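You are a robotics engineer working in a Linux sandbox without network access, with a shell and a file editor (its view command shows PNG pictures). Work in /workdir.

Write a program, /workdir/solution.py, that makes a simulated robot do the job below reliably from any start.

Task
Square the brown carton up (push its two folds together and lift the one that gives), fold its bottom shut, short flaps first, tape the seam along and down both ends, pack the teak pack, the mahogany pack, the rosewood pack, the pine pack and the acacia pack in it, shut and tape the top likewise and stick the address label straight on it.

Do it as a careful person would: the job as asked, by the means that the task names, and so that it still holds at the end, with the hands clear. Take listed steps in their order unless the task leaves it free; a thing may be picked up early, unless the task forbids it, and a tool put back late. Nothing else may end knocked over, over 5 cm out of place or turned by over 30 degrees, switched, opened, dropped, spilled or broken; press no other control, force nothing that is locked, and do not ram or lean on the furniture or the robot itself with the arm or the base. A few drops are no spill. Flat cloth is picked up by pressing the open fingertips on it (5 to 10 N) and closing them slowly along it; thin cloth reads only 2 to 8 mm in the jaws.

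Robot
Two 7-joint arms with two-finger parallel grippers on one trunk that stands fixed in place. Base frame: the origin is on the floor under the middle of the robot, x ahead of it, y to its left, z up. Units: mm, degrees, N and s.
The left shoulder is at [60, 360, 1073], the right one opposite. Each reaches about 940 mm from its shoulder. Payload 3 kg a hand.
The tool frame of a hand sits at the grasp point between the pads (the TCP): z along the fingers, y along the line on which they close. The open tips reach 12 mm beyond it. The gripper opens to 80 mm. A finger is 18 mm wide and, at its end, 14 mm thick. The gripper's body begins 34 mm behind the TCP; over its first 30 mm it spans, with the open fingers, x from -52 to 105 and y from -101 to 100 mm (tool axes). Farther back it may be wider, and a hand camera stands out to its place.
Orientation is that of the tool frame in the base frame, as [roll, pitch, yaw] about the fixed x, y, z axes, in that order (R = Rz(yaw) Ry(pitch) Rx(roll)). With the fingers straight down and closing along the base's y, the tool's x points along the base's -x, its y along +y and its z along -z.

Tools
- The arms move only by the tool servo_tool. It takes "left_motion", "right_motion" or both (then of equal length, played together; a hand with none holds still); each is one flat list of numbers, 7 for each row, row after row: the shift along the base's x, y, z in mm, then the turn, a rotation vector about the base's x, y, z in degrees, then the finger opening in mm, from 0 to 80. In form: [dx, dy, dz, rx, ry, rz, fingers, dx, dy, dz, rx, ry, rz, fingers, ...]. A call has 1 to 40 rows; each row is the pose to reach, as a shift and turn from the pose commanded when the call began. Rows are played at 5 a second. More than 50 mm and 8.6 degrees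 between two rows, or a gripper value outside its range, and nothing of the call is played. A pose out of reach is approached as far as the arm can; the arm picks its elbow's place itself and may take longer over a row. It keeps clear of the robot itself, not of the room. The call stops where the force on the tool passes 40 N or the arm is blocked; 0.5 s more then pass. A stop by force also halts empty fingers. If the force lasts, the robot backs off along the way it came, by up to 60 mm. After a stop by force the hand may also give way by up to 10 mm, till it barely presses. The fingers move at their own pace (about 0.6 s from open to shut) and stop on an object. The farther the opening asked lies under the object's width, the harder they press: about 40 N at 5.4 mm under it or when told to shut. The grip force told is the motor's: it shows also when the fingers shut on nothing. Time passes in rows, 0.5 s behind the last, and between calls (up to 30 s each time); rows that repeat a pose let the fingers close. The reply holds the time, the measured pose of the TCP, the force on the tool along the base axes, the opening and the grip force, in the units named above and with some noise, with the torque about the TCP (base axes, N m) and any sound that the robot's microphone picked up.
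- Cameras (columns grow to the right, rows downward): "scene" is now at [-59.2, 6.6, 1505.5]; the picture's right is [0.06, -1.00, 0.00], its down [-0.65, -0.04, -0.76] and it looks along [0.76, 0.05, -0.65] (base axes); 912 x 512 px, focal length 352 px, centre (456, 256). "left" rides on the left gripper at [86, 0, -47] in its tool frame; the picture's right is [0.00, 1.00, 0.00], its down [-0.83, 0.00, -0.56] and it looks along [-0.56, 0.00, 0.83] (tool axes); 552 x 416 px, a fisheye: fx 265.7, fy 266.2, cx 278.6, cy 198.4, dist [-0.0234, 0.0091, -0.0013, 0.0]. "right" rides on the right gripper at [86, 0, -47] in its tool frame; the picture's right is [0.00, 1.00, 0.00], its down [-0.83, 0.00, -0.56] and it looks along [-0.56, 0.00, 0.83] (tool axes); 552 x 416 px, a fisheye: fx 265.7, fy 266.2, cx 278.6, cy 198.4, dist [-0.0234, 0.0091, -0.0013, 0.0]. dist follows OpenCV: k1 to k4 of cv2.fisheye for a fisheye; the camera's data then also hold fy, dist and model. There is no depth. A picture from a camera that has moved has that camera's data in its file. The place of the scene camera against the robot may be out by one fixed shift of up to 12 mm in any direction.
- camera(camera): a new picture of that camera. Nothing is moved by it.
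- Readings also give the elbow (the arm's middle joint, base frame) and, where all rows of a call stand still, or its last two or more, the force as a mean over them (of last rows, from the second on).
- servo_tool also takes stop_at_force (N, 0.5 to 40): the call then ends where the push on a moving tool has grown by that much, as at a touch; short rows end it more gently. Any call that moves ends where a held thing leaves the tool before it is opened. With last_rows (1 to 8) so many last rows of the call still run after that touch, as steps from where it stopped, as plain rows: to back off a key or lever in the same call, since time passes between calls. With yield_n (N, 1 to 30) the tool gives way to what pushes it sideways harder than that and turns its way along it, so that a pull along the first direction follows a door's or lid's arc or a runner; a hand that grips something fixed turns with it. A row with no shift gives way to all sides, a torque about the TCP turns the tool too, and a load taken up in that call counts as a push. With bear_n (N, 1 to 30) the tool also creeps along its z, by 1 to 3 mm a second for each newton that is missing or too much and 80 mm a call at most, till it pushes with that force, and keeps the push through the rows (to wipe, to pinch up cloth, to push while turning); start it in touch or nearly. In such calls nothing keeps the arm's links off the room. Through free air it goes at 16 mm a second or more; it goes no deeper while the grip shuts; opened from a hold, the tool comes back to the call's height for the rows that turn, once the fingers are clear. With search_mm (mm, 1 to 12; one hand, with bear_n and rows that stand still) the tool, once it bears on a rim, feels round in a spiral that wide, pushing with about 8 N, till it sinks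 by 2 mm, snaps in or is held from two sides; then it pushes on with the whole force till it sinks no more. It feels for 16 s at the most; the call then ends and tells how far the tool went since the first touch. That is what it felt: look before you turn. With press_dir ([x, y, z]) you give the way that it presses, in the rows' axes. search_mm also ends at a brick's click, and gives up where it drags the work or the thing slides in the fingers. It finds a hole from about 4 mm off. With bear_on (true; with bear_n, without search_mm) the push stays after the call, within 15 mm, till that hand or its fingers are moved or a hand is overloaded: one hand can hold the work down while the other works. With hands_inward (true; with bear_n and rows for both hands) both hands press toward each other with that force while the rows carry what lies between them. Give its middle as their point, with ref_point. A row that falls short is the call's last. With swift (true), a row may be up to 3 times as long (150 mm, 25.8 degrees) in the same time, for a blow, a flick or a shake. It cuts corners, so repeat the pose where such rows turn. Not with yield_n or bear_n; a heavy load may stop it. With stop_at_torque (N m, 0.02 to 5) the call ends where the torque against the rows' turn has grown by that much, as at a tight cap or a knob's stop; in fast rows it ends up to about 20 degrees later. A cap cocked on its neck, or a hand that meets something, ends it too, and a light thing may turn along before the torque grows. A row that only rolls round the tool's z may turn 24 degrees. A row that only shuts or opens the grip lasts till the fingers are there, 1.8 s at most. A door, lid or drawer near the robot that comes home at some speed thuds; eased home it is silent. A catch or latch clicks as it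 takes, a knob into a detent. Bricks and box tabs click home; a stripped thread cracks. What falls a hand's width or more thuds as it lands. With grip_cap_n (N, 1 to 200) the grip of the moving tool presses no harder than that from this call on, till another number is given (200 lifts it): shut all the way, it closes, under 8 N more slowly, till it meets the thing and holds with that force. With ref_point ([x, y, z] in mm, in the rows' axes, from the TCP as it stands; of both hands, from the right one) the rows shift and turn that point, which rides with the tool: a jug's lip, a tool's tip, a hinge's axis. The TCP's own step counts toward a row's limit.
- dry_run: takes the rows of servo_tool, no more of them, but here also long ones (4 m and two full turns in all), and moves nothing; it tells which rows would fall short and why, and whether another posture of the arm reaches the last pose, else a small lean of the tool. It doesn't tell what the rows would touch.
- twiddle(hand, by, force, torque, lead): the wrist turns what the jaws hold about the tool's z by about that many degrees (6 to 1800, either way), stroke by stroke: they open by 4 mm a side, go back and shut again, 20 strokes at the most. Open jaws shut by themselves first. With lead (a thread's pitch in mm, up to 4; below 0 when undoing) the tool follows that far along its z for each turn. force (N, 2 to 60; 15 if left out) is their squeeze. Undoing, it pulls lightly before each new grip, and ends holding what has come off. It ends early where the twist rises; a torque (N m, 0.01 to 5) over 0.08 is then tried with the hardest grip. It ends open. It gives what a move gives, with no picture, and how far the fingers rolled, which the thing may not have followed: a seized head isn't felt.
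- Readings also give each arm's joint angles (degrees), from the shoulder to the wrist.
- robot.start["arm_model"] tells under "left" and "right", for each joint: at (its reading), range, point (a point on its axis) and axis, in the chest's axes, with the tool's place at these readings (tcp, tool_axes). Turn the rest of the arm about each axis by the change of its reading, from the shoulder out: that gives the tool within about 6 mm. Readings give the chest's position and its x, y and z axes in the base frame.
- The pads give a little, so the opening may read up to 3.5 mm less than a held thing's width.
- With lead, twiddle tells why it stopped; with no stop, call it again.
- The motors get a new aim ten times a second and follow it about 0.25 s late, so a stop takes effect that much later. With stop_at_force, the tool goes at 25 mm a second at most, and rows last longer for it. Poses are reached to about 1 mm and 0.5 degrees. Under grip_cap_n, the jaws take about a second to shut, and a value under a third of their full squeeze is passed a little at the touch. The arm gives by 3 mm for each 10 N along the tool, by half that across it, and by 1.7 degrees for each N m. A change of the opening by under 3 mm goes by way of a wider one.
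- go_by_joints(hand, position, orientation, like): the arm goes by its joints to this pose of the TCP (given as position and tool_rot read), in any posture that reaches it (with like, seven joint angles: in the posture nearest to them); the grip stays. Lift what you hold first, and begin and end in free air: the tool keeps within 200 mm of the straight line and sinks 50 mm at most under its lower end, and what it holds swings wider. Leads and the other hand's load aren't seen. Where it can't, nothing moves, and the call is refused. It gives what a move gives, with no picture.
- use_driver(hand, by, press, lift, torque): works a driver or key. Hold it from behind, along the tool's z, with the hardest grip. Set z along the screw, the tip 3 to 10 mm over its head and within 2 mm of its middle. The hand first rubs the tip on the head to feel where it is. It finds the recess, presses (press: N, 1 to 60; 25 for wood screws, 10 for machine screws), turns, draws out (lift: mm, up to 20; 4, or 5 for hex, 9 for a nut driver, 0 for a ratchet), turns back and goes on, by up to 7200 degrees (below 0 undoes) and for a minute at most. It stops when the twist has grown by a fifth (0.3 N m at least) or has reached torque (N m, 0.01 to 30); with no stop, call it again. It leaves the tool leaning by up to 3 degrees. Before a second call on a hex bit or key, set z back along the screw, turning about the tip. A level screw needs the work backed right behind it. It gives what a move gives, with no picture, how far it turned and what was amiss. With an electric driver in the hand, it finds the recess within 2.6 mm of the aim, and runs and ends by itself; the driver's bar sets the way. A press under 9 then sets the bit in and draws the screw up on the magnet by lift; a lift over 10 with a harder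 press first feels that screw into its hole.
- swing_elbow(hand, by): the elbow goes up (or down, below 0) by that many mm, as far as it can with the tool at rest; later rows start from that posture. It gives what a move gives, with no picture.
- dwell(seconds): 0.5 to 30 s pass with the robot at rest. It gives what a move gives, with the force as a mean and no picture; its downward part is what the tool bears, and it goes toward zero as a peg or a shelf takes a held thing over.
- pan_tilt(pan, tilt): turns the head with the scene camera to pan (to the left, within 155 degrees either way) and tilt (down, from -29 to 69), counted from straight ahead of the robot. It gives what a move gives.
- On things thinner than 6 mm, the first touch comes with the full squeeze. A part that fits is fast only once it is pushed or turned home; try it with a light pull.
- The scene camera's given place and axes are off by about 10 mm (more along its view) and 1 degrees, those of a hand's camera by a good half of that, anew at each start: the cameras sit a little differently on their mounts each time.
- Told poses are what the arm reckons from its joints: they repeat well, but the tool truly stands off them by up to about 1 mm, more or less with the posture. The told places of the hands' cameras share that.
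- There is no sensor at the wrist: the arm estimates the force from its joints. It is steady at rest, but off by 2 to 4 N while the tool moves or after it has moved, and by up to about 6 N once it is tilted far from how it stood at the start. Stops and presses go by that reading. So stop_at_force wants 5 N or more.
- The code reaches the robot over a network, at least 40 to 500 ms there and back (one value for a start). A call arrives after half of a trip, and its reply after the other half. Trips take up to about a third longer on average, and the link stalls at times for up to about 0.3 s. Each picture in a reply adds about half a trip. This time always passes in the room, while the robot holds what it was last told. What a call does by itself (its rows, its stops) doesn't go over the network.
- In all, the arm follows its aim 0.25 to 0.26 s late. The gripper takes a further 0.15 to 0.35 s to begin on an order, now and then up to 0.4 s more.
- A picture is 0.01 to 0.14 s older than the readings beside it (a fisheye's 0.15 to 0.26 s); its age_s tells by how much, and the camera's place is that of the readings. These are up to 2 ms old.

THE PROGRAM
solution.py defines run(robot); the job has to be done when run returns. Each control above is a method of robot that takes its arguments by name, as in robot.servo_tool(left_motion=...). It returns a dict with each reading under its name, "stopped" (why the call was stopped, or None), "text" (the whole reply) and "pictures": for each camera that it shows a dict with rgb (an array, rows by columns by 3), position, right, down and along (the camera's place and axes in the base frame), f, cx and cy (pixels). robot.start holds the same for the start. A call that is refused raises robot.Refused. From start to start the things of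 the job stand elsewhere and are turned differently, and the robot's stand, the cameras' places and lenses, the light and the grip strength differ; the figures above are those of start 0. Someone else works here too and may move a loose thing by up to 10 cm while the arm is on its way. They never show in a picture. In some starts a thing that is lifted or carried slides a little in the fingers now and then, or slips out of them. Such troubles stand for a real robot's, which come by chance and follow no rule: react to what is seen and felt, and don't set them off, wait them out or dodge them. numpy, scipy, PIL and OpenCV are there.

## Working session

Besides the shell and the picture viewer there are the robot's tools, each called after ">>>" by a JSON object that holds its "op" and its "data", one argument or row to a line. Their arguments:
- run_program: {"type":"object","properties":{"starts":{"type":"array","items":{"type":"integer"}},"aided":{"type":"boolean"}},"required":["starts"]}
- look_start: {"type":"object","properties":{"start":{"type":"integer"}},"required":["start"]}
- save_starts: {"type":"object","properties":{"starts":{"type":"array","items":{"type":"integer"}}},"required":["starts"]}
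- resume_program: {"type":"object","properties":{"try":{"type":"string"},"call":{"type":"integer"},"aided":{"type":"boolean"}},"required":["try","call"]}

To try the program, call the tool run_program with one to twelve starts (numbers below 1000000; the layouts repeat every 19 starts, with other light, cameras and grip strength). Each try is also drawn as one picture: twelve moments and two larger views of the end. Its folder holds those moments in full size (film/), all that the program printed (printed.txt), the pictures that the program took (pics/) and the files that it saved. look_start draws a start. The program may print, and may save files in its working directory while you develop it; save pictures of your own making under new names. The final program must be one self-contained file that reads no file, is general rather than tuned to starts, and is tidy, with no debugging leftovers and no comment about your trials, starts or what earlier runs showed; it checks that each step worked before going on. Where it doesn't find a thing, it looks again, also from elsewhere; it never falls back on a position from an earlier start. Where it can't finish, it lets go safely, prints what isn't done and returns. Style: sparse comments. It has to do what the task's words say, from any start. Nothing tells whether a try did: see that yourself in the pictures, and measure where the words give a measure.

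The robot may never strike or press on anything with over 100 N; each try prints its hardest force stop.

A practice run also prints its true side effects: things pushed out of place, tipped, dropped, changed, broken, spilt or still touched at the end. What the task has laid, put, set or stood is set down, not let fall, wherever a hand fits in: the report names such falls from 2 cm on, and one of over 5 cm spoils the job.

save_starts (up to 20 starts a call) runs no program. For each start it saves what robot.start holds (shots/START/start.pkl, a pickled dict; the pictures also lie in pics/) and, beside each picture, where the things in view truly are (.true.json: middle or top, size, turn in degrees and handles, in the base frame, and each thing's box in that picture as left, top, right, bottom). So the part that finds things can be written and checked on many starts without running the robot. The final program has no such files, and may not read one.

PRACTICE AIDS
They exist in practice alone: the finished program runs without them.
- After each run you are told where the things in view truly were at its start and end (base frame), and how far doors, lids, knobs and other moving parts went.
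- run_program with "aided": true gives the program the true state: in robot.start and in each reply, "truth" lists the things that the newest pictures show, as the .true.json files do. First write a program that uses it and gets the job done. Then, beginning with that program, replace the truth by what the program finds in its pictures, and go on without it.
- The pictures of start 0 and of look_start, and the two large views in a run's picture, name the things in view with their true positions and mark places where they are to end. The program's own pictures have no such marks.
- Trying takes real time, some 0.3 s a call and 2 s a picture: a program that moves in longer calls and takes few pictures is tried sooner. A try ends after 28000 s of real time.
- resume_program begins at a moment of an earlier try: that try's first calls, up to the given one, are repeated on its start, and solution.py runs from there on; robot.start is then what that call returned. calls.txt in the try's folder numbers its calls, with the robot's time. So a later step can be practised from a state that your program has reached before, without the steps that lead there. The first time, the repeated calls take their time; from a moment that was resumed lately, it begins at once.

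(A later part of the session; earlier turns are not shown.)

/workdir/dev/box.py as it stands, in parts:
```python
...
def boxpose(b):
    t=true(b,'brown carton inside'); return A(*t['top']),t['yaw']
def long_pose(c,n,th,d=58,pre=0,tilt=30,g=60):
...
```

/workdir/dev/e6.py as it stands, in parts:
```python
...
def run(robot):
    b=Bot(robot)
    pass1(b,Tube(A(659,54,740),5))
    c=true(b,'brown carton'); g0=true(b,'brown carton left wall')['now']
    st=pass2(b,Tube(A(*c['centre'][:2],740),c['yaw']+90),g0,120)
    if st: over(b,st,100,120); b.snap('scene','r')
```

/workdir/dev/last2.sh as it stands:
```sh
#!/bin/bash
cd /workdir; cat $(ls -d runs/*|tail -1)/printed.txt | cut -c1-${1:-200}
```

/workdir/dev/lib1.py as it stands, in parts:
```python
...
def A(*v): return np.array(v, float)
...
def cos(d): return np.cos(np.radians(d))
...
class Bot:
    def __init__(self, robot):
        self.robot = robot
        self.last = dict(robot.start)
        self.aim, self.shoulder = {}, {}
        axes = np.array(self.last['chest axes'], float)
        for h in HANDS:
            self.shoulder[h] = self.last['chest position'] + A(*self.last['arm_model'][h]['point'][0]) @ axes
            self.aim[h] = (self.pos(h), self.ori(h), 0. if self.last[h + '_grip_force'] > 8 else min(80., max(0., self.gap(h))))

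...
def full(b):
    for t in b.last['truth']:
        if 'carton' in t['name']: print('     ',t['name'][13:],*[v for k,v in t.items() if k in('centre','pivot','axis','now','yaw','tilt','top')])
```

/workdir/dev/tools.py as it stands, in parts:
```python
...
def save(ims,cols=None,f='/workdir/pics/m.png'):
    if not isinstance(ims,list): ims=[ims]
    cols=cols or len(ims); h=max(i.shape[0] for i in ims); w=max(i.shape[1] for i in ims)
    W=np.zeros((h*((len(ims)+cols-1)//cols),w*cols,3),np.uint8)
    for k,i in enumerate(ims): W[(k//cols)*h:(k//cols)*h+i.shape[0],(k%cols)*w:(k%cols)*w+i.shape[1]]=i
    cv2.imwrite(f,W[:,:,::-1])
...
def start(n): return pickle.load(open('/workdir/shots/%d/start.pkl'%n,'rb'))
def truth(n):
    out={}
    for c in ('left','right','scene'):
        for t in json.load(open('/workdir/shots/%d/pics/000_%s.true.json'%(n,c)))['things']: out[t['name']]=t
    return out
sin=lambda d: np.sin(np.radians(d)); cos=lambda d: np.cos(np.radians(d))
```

```bash
cd /workdir; dev/last2.sh
```

```text
w50 -2 [-3.8 -1.7 -0.3] 0.19 22.1 []
w50 2 [-3.2 -0.5 -2. ] 0.16 22.1 []
w50 3 [ 1.  -0.4  0. ] -0.18 22.1 []
w50 4 [-0.4  0.3 -0.3] -0.36 22.1 []
w50 5 [ 0.1 -0.2 -0.1] -0.46 22.1 []
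w50 6 [ 0.  -1.8 -0.6] -0.52 22.1 []
w50 7 [ 0.8 -2.  -0.7] -0.46 22.1 []
w50 8 [ 1.1 -1.7 -0.4] -0.43 22.1 []
w50 10 [ 1.2 -0.4 -0.4] -0.42 22.4 []
w50 12 [ 1.3 -1.2  0.4] -0.47 22.6 []
w50 14 [ 1.  -2.1  0.2] -0.52 22.6 []
z 50 [-1.4 -1.9 -0.4] -0.34 22.6 []
z 45 [-1.1  0.5 -2.6] -0.29 22.6 []
z 40 [-1.6  0.3 -0.4] -0.25 22.6 []
z 35 [-0.6  0.   0.2] -0.19 22.6 []
z 30 [-1.1  0.9 -0.2] -0.19 22.6 []
z 25 [0.1 0.9 0.1] -0.32 22.6 []
z 25 [0.4 0.7 0. ] -0.32 22.6 []
z 20 [-0.3 -0.6 -0.9] -0.26 22.6 []
z 15 [-0.5 -0.1 -0.7] -0.26 22.6 []
z 10 [-0.1  0.3 -1.6] -0.2 22.6 []
z 5 [ 0.  -1.7 -2.4] -0.16 22.6 []
top t=212.1 [ 763.   -89.1 1124.6] err [-0.2  0.9  4.3] 0.4 F [0.2 0.1 8.4] T [-0.56, 0.03, -0.12] gap 22.1 22.0 [-12  39  25  82  80  76  52] ['heard: rip']
  STOP short ['right hand out of reach, approached as far as the arm can: row 38 (row 38: joint 2, 7 at its end (1 is at the shoulder); short by 2.0 mm and 3.0 degrees)']
  STOP short ['right hand out of reach, approached as far as the arm can: row 1 (row 1: joint 2, 7 at its end (1 is at the shoulder); short by 3.0 mm and 6.0 degrees)']
p35 -2 [-3.1 -0.1  0. ] 0.0 22.1 []
  STOP short ['right hand out of reach, approached as far as the arm can: row 1 (row 1: joint 2, 7 at its end (1 is at the shoulder); short by 4.0 mm and 6.0 degrees)']
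p35 1 [-0.8 -0.8  0. ] -0.06 22.1 []
  STOP short ['right hand out of reach, approached as far as the arm can: row 1 (row 1: joint 2, 7 at its end (1 is at the shoulder); short by 3.0 mm and 5.0 degrees)']
p35 2 [ 0.2 -1.1 -2. ] 0.0 22.1 []
  STOP short ['right hand out of reach, approached as far as the arm can: row 1 (row 1: joint 2, 7 at its end (1 is at the shoulder); short by 4.0 mm and 5.0 degrees)']
p35 3 [-3.  -1.7 -0.7] -0.1 22.1 []
  STOP short ['right hand out of reach, approached as far as the arm can: row 1 (row 1: joint 2, 7 at its end (1 is at the shoulder); short by 4.0 mm and 4.0 degrees)']
p35 4 [-2.2 -0.2 -2. ] -0.05 22.1 []
  STOP short ['right hand out of reach, approached as far as the arm can: row 1 (row 1: joint 2, 7 at its end (1 is at the shoulder); short by 4.0 mm and 3.0 degrees)']
p35 5 [-1.6  0.4 -1. ] -0.06 22.1 []
  STOP short ['right hand out of reach, approached as far as the arm can: row 1 (row 1: joint 2, 7 at its end (1 is at the shoulder); short by 4.0 mm and 3.0 degrees)']
p35 6 [-3.6  0.  -1.5] -0.08 22.1 []
  STOP short ['right hand out of reach, approached as far as the arm can: row 1 (row 1: joint 2, 7 at its end (1 is at the shoulder); short by 4.0 mm and 3.0 degrees)']
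p35 7 [-4.   0.  -1.5] 0.01 22.1 []
  STOP short ['right hand out of reach, approached as far as the arm can: row 1 (row 1: joint 2, 7 at its end (1 is at the shoulder); short by 4.0 mm and 3.0 degrees)']
p35 8 [-1.   0.4 -1.8] -0.04 22.1 []
  STOP short ['right hand out of reach, approached as far as the arm can: row 1 (row 1: joint 2, 7 at its end (1 is at the shoulder); short by 4.0 mm and 3.0 degrees)']
p35 10 [-1.3  0.3 -1.7] -0.04 22.1 []
  STOP short ['right hand out of reach, approached as far as the arm can: row 1 (row 1: joint 2, 7 at its end (1 is at the shoulder); short by 4.0 mm and 2.0 degrees)']
p35 12 [-3.2 -1.1 -0.8] -0.02 22.1 []
  STOP short ['right hand out of reach, approached as far as the arm can: row 1 (row 1: joint 2, 7 at its end (1 is at the shoulder); short by 4.0 mm and 2.0 degrees)']
p35 14 [-4.2 -1.1 -1.1] -0.12 22.1 []
  STOP short ['right hand out of reach, approached as far as the arm can: row 1 (row 1: joint 2, 7 at its end (1 is at the shoulder); short by 5.0 mm and 5.0 degrees)']
m25 -2 [-2.5 -2.8 -0.2] 0.3 22.1 []
m25 0 [-3.  -1.6  3.2] 0.28 22.1 []
m25 0.5 [-4.9 -1.3  7.5] 0.14 22.1 ['heard: rip']
```

```bash
cd /workdir/dev
python3 - <<'EOF'
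from tools import *
import re
ims=[]
for n in range(19):
    T=truth(n)
    im=np.full((330,480,3),255,np.uint8)
    P=lambda p:(int(240-p[1]/3),int(330-(p[0]-300)/3*1.0-20))
    def poly(c,yaw,a0,a1,b0,b1,col):
        u=A(cos(yaw),sin(yaw)); w=A(sin(yaw),-cos(yaw)); c=A(*c[:2])
        cv2.polylines(im,[np.array([P(c+u*a+w*b) for a,b in ((a0,b0),(a1,b0),(a1,b1),(a0,b1))])],True,col,1)
    cv2.line(im,P((545,-700)),P((545,700)),(0,0,0)); cv2.line(im,P((500,0)),P((1000,0)),(200,200,200))
    s='%2d '%n
    C=T.get('brown carton')
    if C: poly(C['centre'],C['yaw']+90,-136,136,-120,290,(150,90,30)); s+='C %s %s '%(C['centre'][:2],C['yaw']+90)
    else:
        for k in T:
            if 'left wall' in k or 'front bottom' in k: s+='%s %s '%(k[13:],T[k]['centre'])
    G=T.get('red tape gun')
    if G:
        poly(G['centre'],G['yaw'],-155,-25,6,28,(255,0,0)); poly(G['centre'],G['yaw'],-20,154,-63,62,(255,0,0)); s+='G %s %s '%(G['centre'][:2],G['yaw'])
    L=T.get('address label')
    if L: poly(L['centre'],L['yaw']+90,-57,96,-60,60,(0,0,255)); s+='L %s %s '%(L['centre'][:2],L['yaw']+90)
    for k in T:
        if 'pack' in k and 'goal' not in k: poly(T[k]['centre'],T[k]['yaw'],-48,48,-23,23,(0,130,0))
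    print(s, len([k for k in T if 'pack' in k]), start(n)['chest position'])
    cv2.putText(im,str(n),(5,70),0,.8,(0,0,0),2); ims.append(im[50:270])
save(ims,4)
EOF
```

```text
 0 C [724.0, 95.0] -11.0 L [842.0, -448.0] -8.0  5 [0.0, 0.1, 1073.2]
 1 C [659.0, 211.0] 15.0 G [811.0, -135.0] 2.0 L [768.0, -362.0] 29.0  5 [-0.0, -0.1, 1073.0]
 2 C [722.0, 126.0] -6.0 L [669.0, -447.0] 20.0  5 [-0.0, -0.2, 1073.1]
 3 front bottom flap [629.0, 114.0, 742.0] left wall [725.0, 142.0, 749.0] L [638.0, -445.0] -11.0  5 [0.2, 0.1, 1073.0]
 4 front bottom flap [629.0, 50.0, 742.0] L [762.0, -547.0] -32.0  5 [0.0, 0.0, 1073.0]
 5 C [730.0, 65.0] 0.0 L [725.0, -465.0] 0.0  5 [0.3, 0.0, 1073.1]
 6 C [730.0, 15.0] 0.0 G [744.0, -363.0] 5.0 L [725.0, -515.0] 0.0  5 [0.1, 0.0, 1073.1]
 7 C [670.0, 198.0] 21.0 G [764.0, -197.0] -3.0 L [803.0, -354.0] -1.0  5 [-0.2, 0.0, 1072.8]
 8 C [675.0, 90.0] 1.0 L [691.0, -468.0] 26.0  5 [-0.1, -0.1, 1072.9]
 9 C [670.0, 78.0] 15.0 G [755.0, -256.0] -2.0 L [703.0, -440.0] 14.0  5 [-0.1, 0.0, 1073.1]
10 C [659.0, 54.0] 5.0 G [807.0, -302.0] 20.0 L [688.0, -508.0] 8.0  5 [-0.0, 0.0, 1072.8]
11 C [719.0, -96.0] -20.0 G [749.0, -463.0] 2.0 L [661.0, -645.0] 16.0  5 [0.1, 0.0, 1073.0]
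12 C [679.0, 92.0] -2.0 L [746.0, -459.0] 7.0  5 [0.0, -0.0, 1073.0]
13 C [730.0, 215.0] 0.0 G [744.0, -163.0] 5.0 L [725.0, -315.0] 0.0  5 [0.1, 0.1, 1073.1]
14 C [677.0, -6.0] -2.0 L [694.0, -554.0] -19.0  5 [0.1, -0.0, 1073.0]
15 C [667.0, 157.0] 7.0 L [661.0, -381.0] -38.0  5 [0.1, 0.0, 1072.9]
16 C [678.0, 31.0] -9.0 G [746.0, -345.0] -10.0 L [848.0, -537.0] -10.0  5 [-0.3, -0.1, 1073.1]
17 C [730.0, 15.0] 0.0 G [744.0, -363.0] 5.0 L [725.0, -515.0] 0.0  5 [0.1, -0.1, 1073.0]
18 front bottom flap [616.0, 143.0, 742.0] left wall [715.0, 156.0, 749.0] G [800.0, -272.0] 5.0 L [640.0, -434.0] -9.0  5 [-0.2, 0.2, 1072.9]
```

View /workdir/pics/m.png

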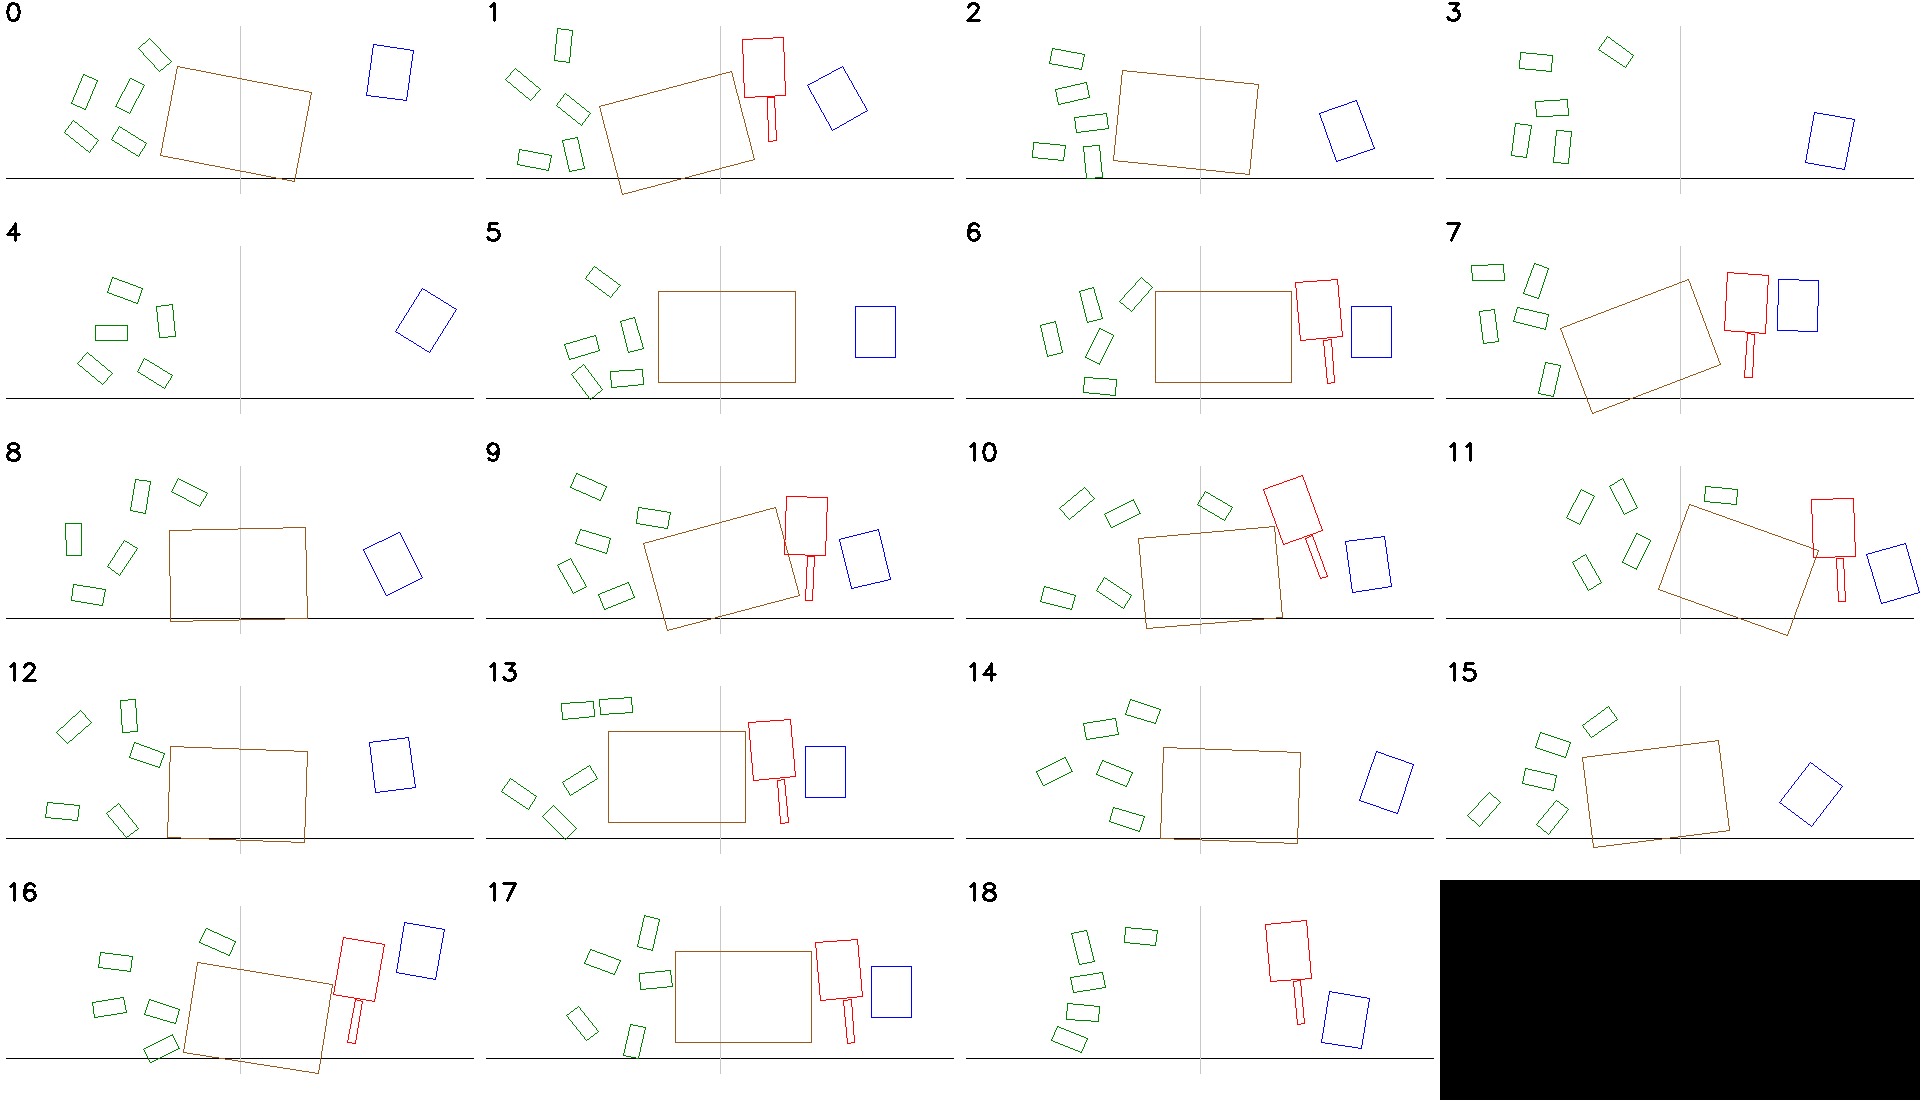

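```bash
cd /workdir; ls dev; cat dev/lib1.py; cat dev/box.py
```

```text
box.py
e1.py
e10.py
e11.py
e12.py
e13.py
e14.py
e15.py
e16.py
e17.py
e18.py
e19.py
e2.py
e20.py
e21.py
e22.py
e23.py
e3.py
e4.py
e5.py
e6.py
e7.py
e8.py
e9.py
gun.py
kin.py
last.sh
last2.sh
lib0.py
lib1.py
mont.py
pp.sh
sq.py
tools.py
import pickle
import cv2
import numpy as np
from scipy.spatial.transform import Rotation as Rot
np.set_printoptions(precision=1, suppress=True, linewidth=200)
X, Y, Z = np.eye(3)
FLAT = X + Y
HANDS = ('left', 'right')
lerp = np.interp
norm = np.linalg.norm


def A(*v): return np.array(v, float)
def sin(d): return np.sin(np.radians(d))
def cos(d): return np.cos(np.radians(d))
def unit(v): return np.asarray(v, float) / norm(v)
def rot(axis, deg): return Rot.from_rotvec(unit(axis) * np.radians(deg)).as_matrix()
def angle(Ra, Rb): return np.degrees(Rot.from_matrix(Rb @ Ra.T).magnitude())
def heading(yaw): return A(cos(yaw), sin(yaw), 0)
def bearing(v): return np.degrees(np.arctan2(v[1], v[0]))
def wrap(a, period=360): return (a + period / 2) % period - period / 2


def frame(z, x=None, y=None):
    z = unit(z)
    x = np.cross(y, z) if x is None else x - z * (x @ z)
    x = unit(x)
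    return np.column_stack([x, np.cross(z, x), z])


DOWN = frame(-Z, x=-X)


def shifted(pose, d): return (pose[0] + d,) + tuple(pose[1:])
def up(pose, h): return shifted(pose, Z * h)
def turned(pose, c, Q, d=0): return (c + d + Q @ (pose[0] - c), Q @ pose[1], pose[2])


def swing_twist(R):
    k = np.cross(-Z, R[:, 2])
    swing = k / (norm(k) + 1e-12) * np.arccos(np.clip(-R[2, 2], -1, 1))
    T = DOWN.T @ Rot.from_rotvec(-swing).as_matrix() @ R
    return swing, np.degrees(np.arctan2(T[1, 0], T[0, 0]))


class Bot:
    def __init__(self, robot):
        self.robot = robot
        self.last = dict(robot.start)
        self.aim, self.shoulder = {}, {}
        axes = np.array(self.last['chest axes'], float)
        for h in HANDS:
            self.shoulder[h] = self.last['chest position'] + A(*self.last['arm_model'][h]['point'][0]) @ axes
            self.aim[h] = (self.pos(h), self.ori(h), 0. if self.last[h + '_grip_force'] > 8 else min(80., max(0., self.gap(h))))

    def pos(self, h): return A(*self.last[h + '_position'])
    def ori(self, h): return Rot.from_euler('xyz', self.last[h + '_tool_rot'], degrees=True).as_matrix()
    def force(self, h): return A(*self.last[h + '_contact_force'])
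    def gap(self, h): return self.last[h + '_finger_gap']
    def joints(self, h): return A(*self.last[h + '_joint angles'])
    def sync(self, h): self.aim[h] = (self.pos(h), self.ori(h), self.aim[h][2])

    def take(self, reply):
        self.last.update(reply)
        return reply

    def posture(self, h, p, R):
        """With the elbow up: shoulder-to-wrist distance, wrist bend, last joint's angle."""
        z, S = R[:, 2], self.shoulder[h]
        fore = unit(p - S - 100 * Z)
        for _ in range(3):
            side = unit(fore - z * (fore @ z))
            to = p - 207 * z - 88 * side - S
            d = unit(to)
            a = np.degrees(np.arccos(np.clip((norm(to) ** 2 + 393 ** 2 - 327 ** 2) / (786 * norm(to)), -1, 1))) - 12
            fore = d * cos(a) - unit(Z - d * d[2]) * sin(a)
        roll = np.degrees(np.arctan2(side @ R[:, 1], -side @ R[:, 0])) * (1 if h == 'right' else -1)
        return norm(to), np.degrees(np.arccos(fore @ z)), wrap(roll + 45) - 45

    def between(self, h, a, b):
        """Poses from a to b as a function of 0..1, the wrist rolling the way its range allows; and the turn's size."""
        size = angle(a[1], b[1])
        if size < 40:
            v = Rot.from_matrix(b[1] @ a[1].T).as_rotvec()
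            return lambda t: (a[0] + (b[0] - a[0]) * t, Rot.from_rotvec(v * t).as_matrix() @ a[1], b[2]), size
        (sa, ta), (sb, tb) = swing_twist(a[1]), swing_twist(b[1])
        roll = (self.posture(h, *b[:2])[2] - self.posture(h, *a[:2])[2]) * (1 if h == 'right' else -1)
        dt = roll + wrap(tb - ta - roll)

        def at(t):
            R = Rot.from_rotvec(sa + (sb - sa) * t).as_matrix() @ DOWN @ rot(Z, ta + dt * t)
            return a[0] + (b[0] - a[0]) * t, R, b[2]
        return at, 12 * max(angle(at(i / 12)[1], at((i + 1) / 12)[1]) for i in range(12))

    def go(self, left=None, right=None, step=45., turn=8.2, hold=0, **options):
        ways = {h: w if isinstance(w, list) else [w] for h, w in zip(HANDS, (left, right)) if w is not None}
        now = {h: self.aim[h] for h in ways}
        rows = {h: [] for h in ways}
        for k in range(max(map(len, ways.values()))):
            legs, n = {}, 1
            for h, w in ways.items():
                to = tuple(c if v is None else v for v, c in zip(tuple(w[min(k, len(w) - 1)]) + (None, None), now[h]))
                legs[h], size = self.between(h, now[h], to)
                n = max(n, int(np.ceil(max(norm(to[0] - now[h][0]) / step, size / turn) - 1e-6)))
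                now[h] = to
            for h in ways:
                rows[h] += [legs[h]((i + 1) / n) for i in range(n)]
        return self.play({h: r + r[-1:] * hold for h, r in rows.items()}, **options)

    def play(self, rows, **options):
        for i in range(0, len(next(iter(rows.values()))), 40):
            motion = {}
            for h, r in rows.items():
                p0, R0, _ = self.aim[h]
                motion[h + '_motion'] = [float(v) for p, R, g in r[i:i + 40] for v in
                                         (*(p - p0), *Rot.from_matrix(R @ R0.T).as_rotvec(degrees=True), g)]
            reply = self.take(self.robot.servo_tool(**motion, **options))
            self.aim.update({h: r[i:i + 40][-1] for h, r in rows.items()})
            why = reply['stopped'] or ('short' if 'as far as the arm can' in reply['text'] else None)
            if why:
                print('  STOP', why, [l[:260] for l in reply['text'].split('\n') if 'as far as the arm can' in l])
                for h in rows:
                    self.sync(h)
                return why

    def mv(self, h, *way, **options):
        return self.go(**{h: list(way)}, **options)

    def grip(self, h, g, hold=1, **options):
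        return self.mv(h, (None, None, g), hold=hold, **options)

    def show(s, tag='', hands='lr'):
        print(tag, 't=%.1f' % s.last['time'])
        for h in HANDS:
            if h[0] in hands: print('   ', h[0], s.pos(h), 'err', s.pos(h) - s.aim[h][0], '%.1f' % angle(s.ori(h), s.aim[h][1]), 'F', s.force(h), 'gap', s.gap(h), s.last[h + '_grip_force'], s.joints(h).round().astype(int), A(*s.posture(h, s.pos(h), s.ori(h))).round())
        t = [l for l in s.last['text'].split('\n') if 'sound' in l or 'hear' in l]
        if t: print('    ', t)

    def snap(s, cam, name=None):
        rep = s.take(s.robot.camera(camera=cam)); pic = rep['pictures'][cam]
        if name:
            pickle.dump({**pic, 'truth': rep.get('truth')}, open(name + '.pkl', 'wb'))
            cv2.imwrite(name + '.png', pic['rgb'][:, :, ::-1])
        return pic


def view(eye, at, below=Z, g=80):
    along = unit(at - eye); right = unit(np.cross(below, along)); down = np.cross(along, right)
    R = np.column_stack([right, down, along]) @ np.array([[0, 1, 0], [-.8269, 0, -.5623], [-.5623, 0, .8269]])
    return eye - R @ A(86, 0, -47), R, g


def tell(b):
    out = []
    for t in b.last.get('truth') or []:
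        n = t['name'].replace('brown carton', 'C')
        if 'now' in t:
            if 'flap' in n and abs(t['now']) < .5 or n in ('C back wall', 'C right wall'): continue
            out.append('%s %.0f' % (n[2:].replace(' flap', '').replace('bottom', 'B').replace('top', 'T'), t['now']))
        elif n == 'C': out.append('C %s yaw %s tilt %s' % (t['centre'], t['yaw'], t['tilt']))
        elif n == 'C inside': out.append('in %s %s' % (t['top'], t['yaw']))
    print('    T:', '; '.join(sorted(out)))
def true(b, n): return next((t for t in b.last['truth'] if t['name'] == n), None)
def full(b):
    for t in b.last['truth']:
        if 'carton' in t['name']: print('     ',t['name'][13:],*[v for k,v in t.items() if k in('centre','pivot','axis','now','yaw','tilt','top')])
def wall_grip(c,n,tilt,g,upv=Z):
    R=frame(-n*cos(tilt)-upv*sin(tilt),x=upv)
    return (c-R@A(9,0,12),R,g)
def flap_pose(c,n,half,a,h,off=26):
    x=np.cross(n,Z); x=x*np.sign(-x[0])
    return (c+n*(half-a+54)-x*off+Z*(h+12),frame(-Z,x=x),80)
def arc(th):
    if th<=90:
        d=lerp(th,[0,90],[56,45]); return d*sin(th)-1.75*cos(th), d*cos(th)+1.75*sin(th)
    return 45, 1.75/sin(th)-31*np.tan(np.radians(th-90))
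def boxpose(b):
    t=true(b,'brown carton inside'); return A(*t['top']),t['yaw']
def long_pose(c,n,th,d=58,pre=0,tilt=30,g=60):
    R=frame(-Z*cos(tilt)-n*sin(tilt),x=n)
    along=Z*cos(th)-n*sin(th); m=n*cos(th)+Z*sin(th)
    return (c+n*87+along*d+m*(1.75+9*abs(R[:,0]@m)-pre)-R[:,2]*12,R,g)
def hold_pose(c,s,at,h,tilt=35):
    R=frame(-Z*cos(tilt)-s*sin(tilt),x=s)
    return (c+s*at+Z*h-R@A(9,0,12),R,80)
def gunpose(roller,s,psi):
    u=-Z*cos(psi)+s*sin(psi); w=s*cos(psi)+Z*sin(psi)
    return roller-u*179-w*33,frame(np.cross(u,w),x=-u),0
def ing(b):
    for t in b.last.get('truth') or []:
        if 'gun' in t['name']:
            print('   gun in tool', (A(*t['centre'])-b.pos('right'))@b.ori('right'), t['yaw'],t['tilt'])
        elif 'tape' in t['name'] or 'strip' in t['name']: print('   ',t)
def txt(b): print('   TEXT', [l for l in b.last['text'].split('\n') if ':' not in l[:28] or 'sound' in l][:6])
def ft(b,tag,h='right'):
    print(tag,'t=%.1f'%b.last['time'],b.pos(h),'err',b.pos(h)-b.aim[h][0],'%.1f'%angle(b.ori(h),b.aim[h][1]),'F',b.force(h),'T',[round(x,2) for x in b.last[h+'_torque']],'gap',b.gap(h),b.last[h+'_grip_force'],b.joints(h).round().astype(int),[l for l in b.last['text'].split('\n') if 'heard' in l])
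def side_hold(c,n,h,tilt=40,off=58,g=60):
    R=frame(-Z*cos(tilt)-n*sin(tilt),x=n)
    return (c+n*off+Z*h-R@A(9,0,12),R,g)
```

```bash
cd /workdir/dev; cat sq.py; cat e7.py; cat e10.py; cat tools.py; cat kin.py
```

```text
sin=lambda d: np.sin(np.radians(d)); cos=lambda d: np.cos(np.radians(d))
lerp=np.interp
def up(p,d): return (p[0]+Z*d,)+tuple(p[1:])
class Tube:
    def __init__(s,o,yaw):
        s.o=o; s.f=rot(Z,yaw)@X; s.e=rot(Z,yaw)@Y
    def side(s,sg,a,z,t,g,df=0):
        R=frame(-Z*cos(t)-sg*s.e*sin(t),x=sg*s.e)
        return (s.o+s.e*a+s.f*df+Z*z-R@A(-9,0,12),R,g)
    def cradle(s,c,z,ph,th,pre,dn):
        e=s.e*cos(ph)+Z*sin(ph); n=Z*cos(ph)-s.e*sin(ph)
        R=frame(-n*cos(12)+e*sin(12),x=-s.f)
        de=-3.5*sin(th)+(9-3.5*cos(th))*.21 if th<78 else 9*cos(th)/sin(th)-3.5/sin(th)
        return (s.o+s.e*c+Z*z+e*(de+pre)-n*(9+dn)-R@A(0,-30,12),R,60)
def pass1(b,T,top=60):
    def st(t,pre):
        s=170*(cos(2)-cos(t))*.7
        tl=lerp(t,[40,60],[5,18])
        return T.side(1,120+3.5*sin(t)-s-pre,1+18*sin(tl),tl,60), T.side(-1,-120-170*cos(t)-s+pre-1.5,170*sin(t)-1,-12,30,-8)
    l,r=st(2,-6)
    b.go(left=[up(l,150),up(l,20)],right=[up(r,150),up(r,20)])
    b.go(left=l,right=r,step=8)
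    pre=lambda t: lerp(t,[4,10,22],[16,9,3])
    l,r=st(2,16); b.go(left=l,right=r,step=4,hold=2); b.show('squeeze')
    S=[st(t,pre(t)) for t in (3,4,5,6,7,8,10,12,14)]
    b.go(left=[s[0] for s in S],right=[s[1] for s in S],hold=1); b.show(14); b.snap('left'); tell(b.last)
    S=[st(t,pre(t)) for t in np.arange(17,top+.1,3)]
    b.go(left=[s[0] for s in S],right=[s[1] for s in S],hold=1); b.show(top); b.snap('left'); tell(b.last)
    S=[st(t,lerp(t,[10,30],[-6,0])) for t in np.arange(top-4,9,-4)]
    b.go(left=[s[0] for s in S]+[S[-1][0]],right=[s[1] for s in S]+[(S[-1][1][0]-T.e*4+Z*60,)]); b.snap('left'); tell(b.last)
def pass2(b,T,g0,top):
    def st(g,pre=None,dn=None):
        if pre is None: pre=lerp(g,[12,25,80,92],[7,3,2.5,1])
        if dn is None: dn=lerp(g,[75,88,110,130],[1,7,5,3])
        bb=-120-170*(cos(g0)-cos(min(g,75)))
        ph=lerp(g,[25,75,88,100],[0,12,12,0]); th=g+ph
        pl=lerp(g,[25,75,88],[0,12,12])
        t=max(5+pl,min(g,88)-40)
        l=T.side(1,bb+240*cos(pl)+3.5*sin(th)-pre+4*sin(t)*-1,2.6+240*sin(pl),t,60)
        return l,T.cradle(bb-170*cos(g),3.5+170*sin(g),ph,th,pre,dn)
    l,r=st(g0,-6,-3)
    b.go(left=[up(l,20),l],right=[up(r,70),up(r,20),r],step=25)
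    for G in (np.arange(g0,50,3),np.arange(52,77,3),np.arange(79,89,3)):
        S=[st(g) for g in G]
        rep=b.go(left=[s[0] for s in S],right=[s[1] for s in S],hold=1); b.show(G[-1]); b.snap('scene','p%d'%G[-1]); tell(b.last)
        if rep['stopped']: return
    l=S[-1][0]
    b.go(left=[(l[0]-Z*15,),(l[0]-Z*20+T.e*8,),(l[0]-Z*15+T.e*25,),(l[0]+Z*30+T.e*50,),(l[0]+Z*100+T.e*150,)],right=[st(90)[1],st(93)[1],st(96)[1],st(100)[1],st(100)[1]],step=12); b.show('over'); b.snap('scene','q'); tell(b.last)
    return st
def over(b,st,a,top):
    b.go(right=[st(g)[1] for g in np.arange(a,top+.1,2.5)],hold=2); b.show(top,'r'); b.snap('right'); tell(b.last)
    b.go(right=[st(g,-2,-2)[1] for g in np.arange(top,69,-5)]+[up(st(70,-8,-2)[1],50)]); b.snap('right'); tell(b.last)
def run(robot):
    b=Bot(robot)
    T=Tube(A(661,46,740),5); bb=-120-170*(cos(13)-cos(75))
    def st(g,pre=1,dn=3):
        R=frame(-Z*cos(12)+T.e*sin(12),x=-T.f)
        de=9*cos(g)/sin(g)-3.5/sin(g) if g<=120 else -9.2
        return (T.o+T.e*(bb-170*cos(g)+de+pre)+Z*(3.5+170*sin(g)-9-dn)-R@A(0,-30,12),R,60)
    for top in (145,155,165):
        b.go(right=[st(g) for g in np.arange(120,top+.1,2.5)],hold=2); b.show(top,'r'); b.snap('scene','o%d'%top); tell(b.last)
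        b.go(right=[st(g,-2,-2) for g in np.arange(top,119,-5)]+[st(g,-3,-8) for g in np.arange(115,69,-5)]); b.snap('scene','r%d'%top); tell(b.last)
        b.r.dwell(seconds=3); b.snap('scene'); tell(b.last)
        if top<165: b.go(right=[st(g) for g in np.arange(72,119,3)])
def run(robot):
    b=Bot(robot)
    o=A(671,-74,740); f=rot(Z,5)@X; e=rot(Z,5)@Y
    c=o+Z*88.5-e*15
    G=lambda sg,pre: wall_grip(c+Z*52-e*9+e*sg*(123.5-pre),e*sg,25,20,-f)
    b.go(right=[up(b.aim['right'],60)],left=up(b.aim['left'],60))
    b.go(left=[up(G(1,-45),60),G(1,-15)],right=[up(G(-1,-45),120),G(-1,-15)]); b.show('near')
    l,r=G(1,7),G(-1,7)
    b.go(left=l,right=r,step=6,hold=2); b.show('squeeze'); b.snap('scene','a'); tell(b)
    tgt=A(680,-90,740+137)
    W=[(rot(e,a),(tgt-c)*A(1,1,0)*a/90+Z*z) for a,z in ((0,30),(15,75),(30,100),(60,100),(75,90),(90,65))]
    b.go(left=[turned(l,c,*w) for w in W],right=[turned(r,c,*w) for w in W],hold=1); b.show('rolled'); b.snap('scene','b'); tell(b)
    w=(rot(e,90),tgt-c)
    b.go(left=turned(l,c,*w),right=turned(r,c,*w),step=5,hold=1); b.show('down')
    b.go(left=turned(G(1,-25),c,*w),right=turned(G(-1,-25),c,*w),step=8); b.snap('scene','c'); full(b)
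import sys; sys.path.insert(0,'/workdir/dev')
from lib0 import *
def load(f):
    if f.endswith('.pkl'): d=pickle.load(open(f,'rb'))
    else:
        d=json.load(open(f[:-4]+'.json')); d['rgb']=cv2.imread(f)[:,:,::-1].copy()
    c=Cam(d); c.truth=d.get('truth'); return c
def grid(cam,o,u,v,ur,vr,res=.5,step=20,gamma=1):
    im=cam.flat(o,u,v,ur,vr,res).copy()
    im=(255*(im/255.)**gamma).astype(np.uint8)
    ov=im.copy()
    for a in range(int(np.ceil(ur[0]/step))*step,int(ur[1]),step):
        x=int(round((a-ur[0])/res)); cv2.line(ov,(x,0),(x,im.shape[0]),(0,255,255),1)
    for b in range(int(np.ceil(vr[0]/step))*step,int(vr[1]),step):
        y=int(round((b-vr[0])/res)); cv2.line(ov,(0,y),(im.shape[1],y),(0,255,255),1)
    im=cv2.addWeighted(im,.75,ov,.25,0)
    for a in range(int(np.ceil(ur[0]/step))*step,int(ur[1]),step):
        x=int(round((a-ur[0])/res)); cv2.putText(im,str(a),(x-10,10),0,.33,(255,255,0),1)
    for b in range(int(np.ceil(vr[0]/step))*step,int(vr[1]),step):
        y=int(round((b-vr[0])/res)); cv2.putText(im,str(b),(0,y+3),0,.33,(255,255,0),1)
    return im
def save(ims,cols=None,f='/workdir/pics/m.png'):
    if not isinstance(ims,list): ims=[ims]
    cols=cols or len(ims); h=max(i.shape[0] for i in ims); w=max(i.shape[1] for i in ims)
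    W=np.zeros((h*((len(ims)+cols-1)//cols),w*cols,3),np.uint8)
    for k,i in enumerate(ims): W[(k//cols)*h:(k//cols)*h+i.shape[0],(k%cols)*w:(k%cols)*w+i.shape[1]]=i
    cv2.imwrite(f,W[:,:,::-1])
exec(open('/workdir/dev/kin.py').read())
def start(n): return pickle.load(open('/workdir/shots/%d/start.pkl'%n,'rb'))
def truth(n):
    out={}
    for c in ('left','right','scene'):
        for t in json.load(open('/workdir/shots/%d/pics/000_%s.true.json'%(n,c)))['things']: out[t['name']]=t
    return out
sin=lambda d: np.sin(np.radians(d)); cos=lambda d: np.cos(np.radians(d))
class Arm:
    def __init__(s, start, h):
        m = start['arm_model'][h]
        C = np.array(start['chest axes'], float).T; o = np.array(start['chest position'], float)
        s.at = np.array(m['at']); s.lo, s.hi = np.array(m['range']).T
        s.axis = np.array([unit(C @ a) for a in m['axis']]); s.point = o + np.array(m['point']) @ C.T
        s.tcp = o + C @ m['tcp']; s.R0 = Rot.from_matrix(C @ np.array(m['tool_axes']).T).as_matrix()
    def fk(s, q):
        R = np.eye(3); t = np.zeros(3); ax = []; pt = []
        for a, p, Ri in zip(s.axis, s.point, Rot.from_rotvec(s.axis * np.radians(q - s.at)[:, None]).as_matrix()):
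            ax.append(R @ a); pt.append(R @ p + t); t = t + R @ (p - Ri @ p); R = R @ Ri
        return R @ s.tcp + t, R @ s.R0, np.array(ax), np.array(pt)
    def ik(s, p, R, q, n=60, margin=3):
        q = np.array(q, float); mid = (s.lo + s.hi) / 2; half = (s.hi - s.lo) / 2
        for i in range(n):
            P, Q, ax, pt = s.fk(q)
            e = np.r_[(p - P) / 300, Rot.from_matrix(R @ Q.T).as_rotvec()]
            if np.abs(e).max() < 1e-3: break
            J = np.r_[np.cross(ax, P - pt).T / 300, ax.T]
            u = (q - mid) / half
            w = np.ones(7)
            for _ in range(2):
                Jw = J * w
                dq = np.degrees(w * (Jw.T @ np.linalg.solve(Jw @ Jw.T + 1e-3 * np.eye(6), e)))
                w = np.where((np.abs(u) > .8) & (dq * u > 0), np.clip((1 - margin / half - np.abs(u)) * 5, 0, 1), 1)
            q = np.clip(q + dq * min(1, 15 / np.abs(dq).max()), s.lo + margin, s.hi - margin)
        return q, np.linalg.norm(e[:3]) * 300, np.degrees(np.linalg.norm(e[3:]))
```

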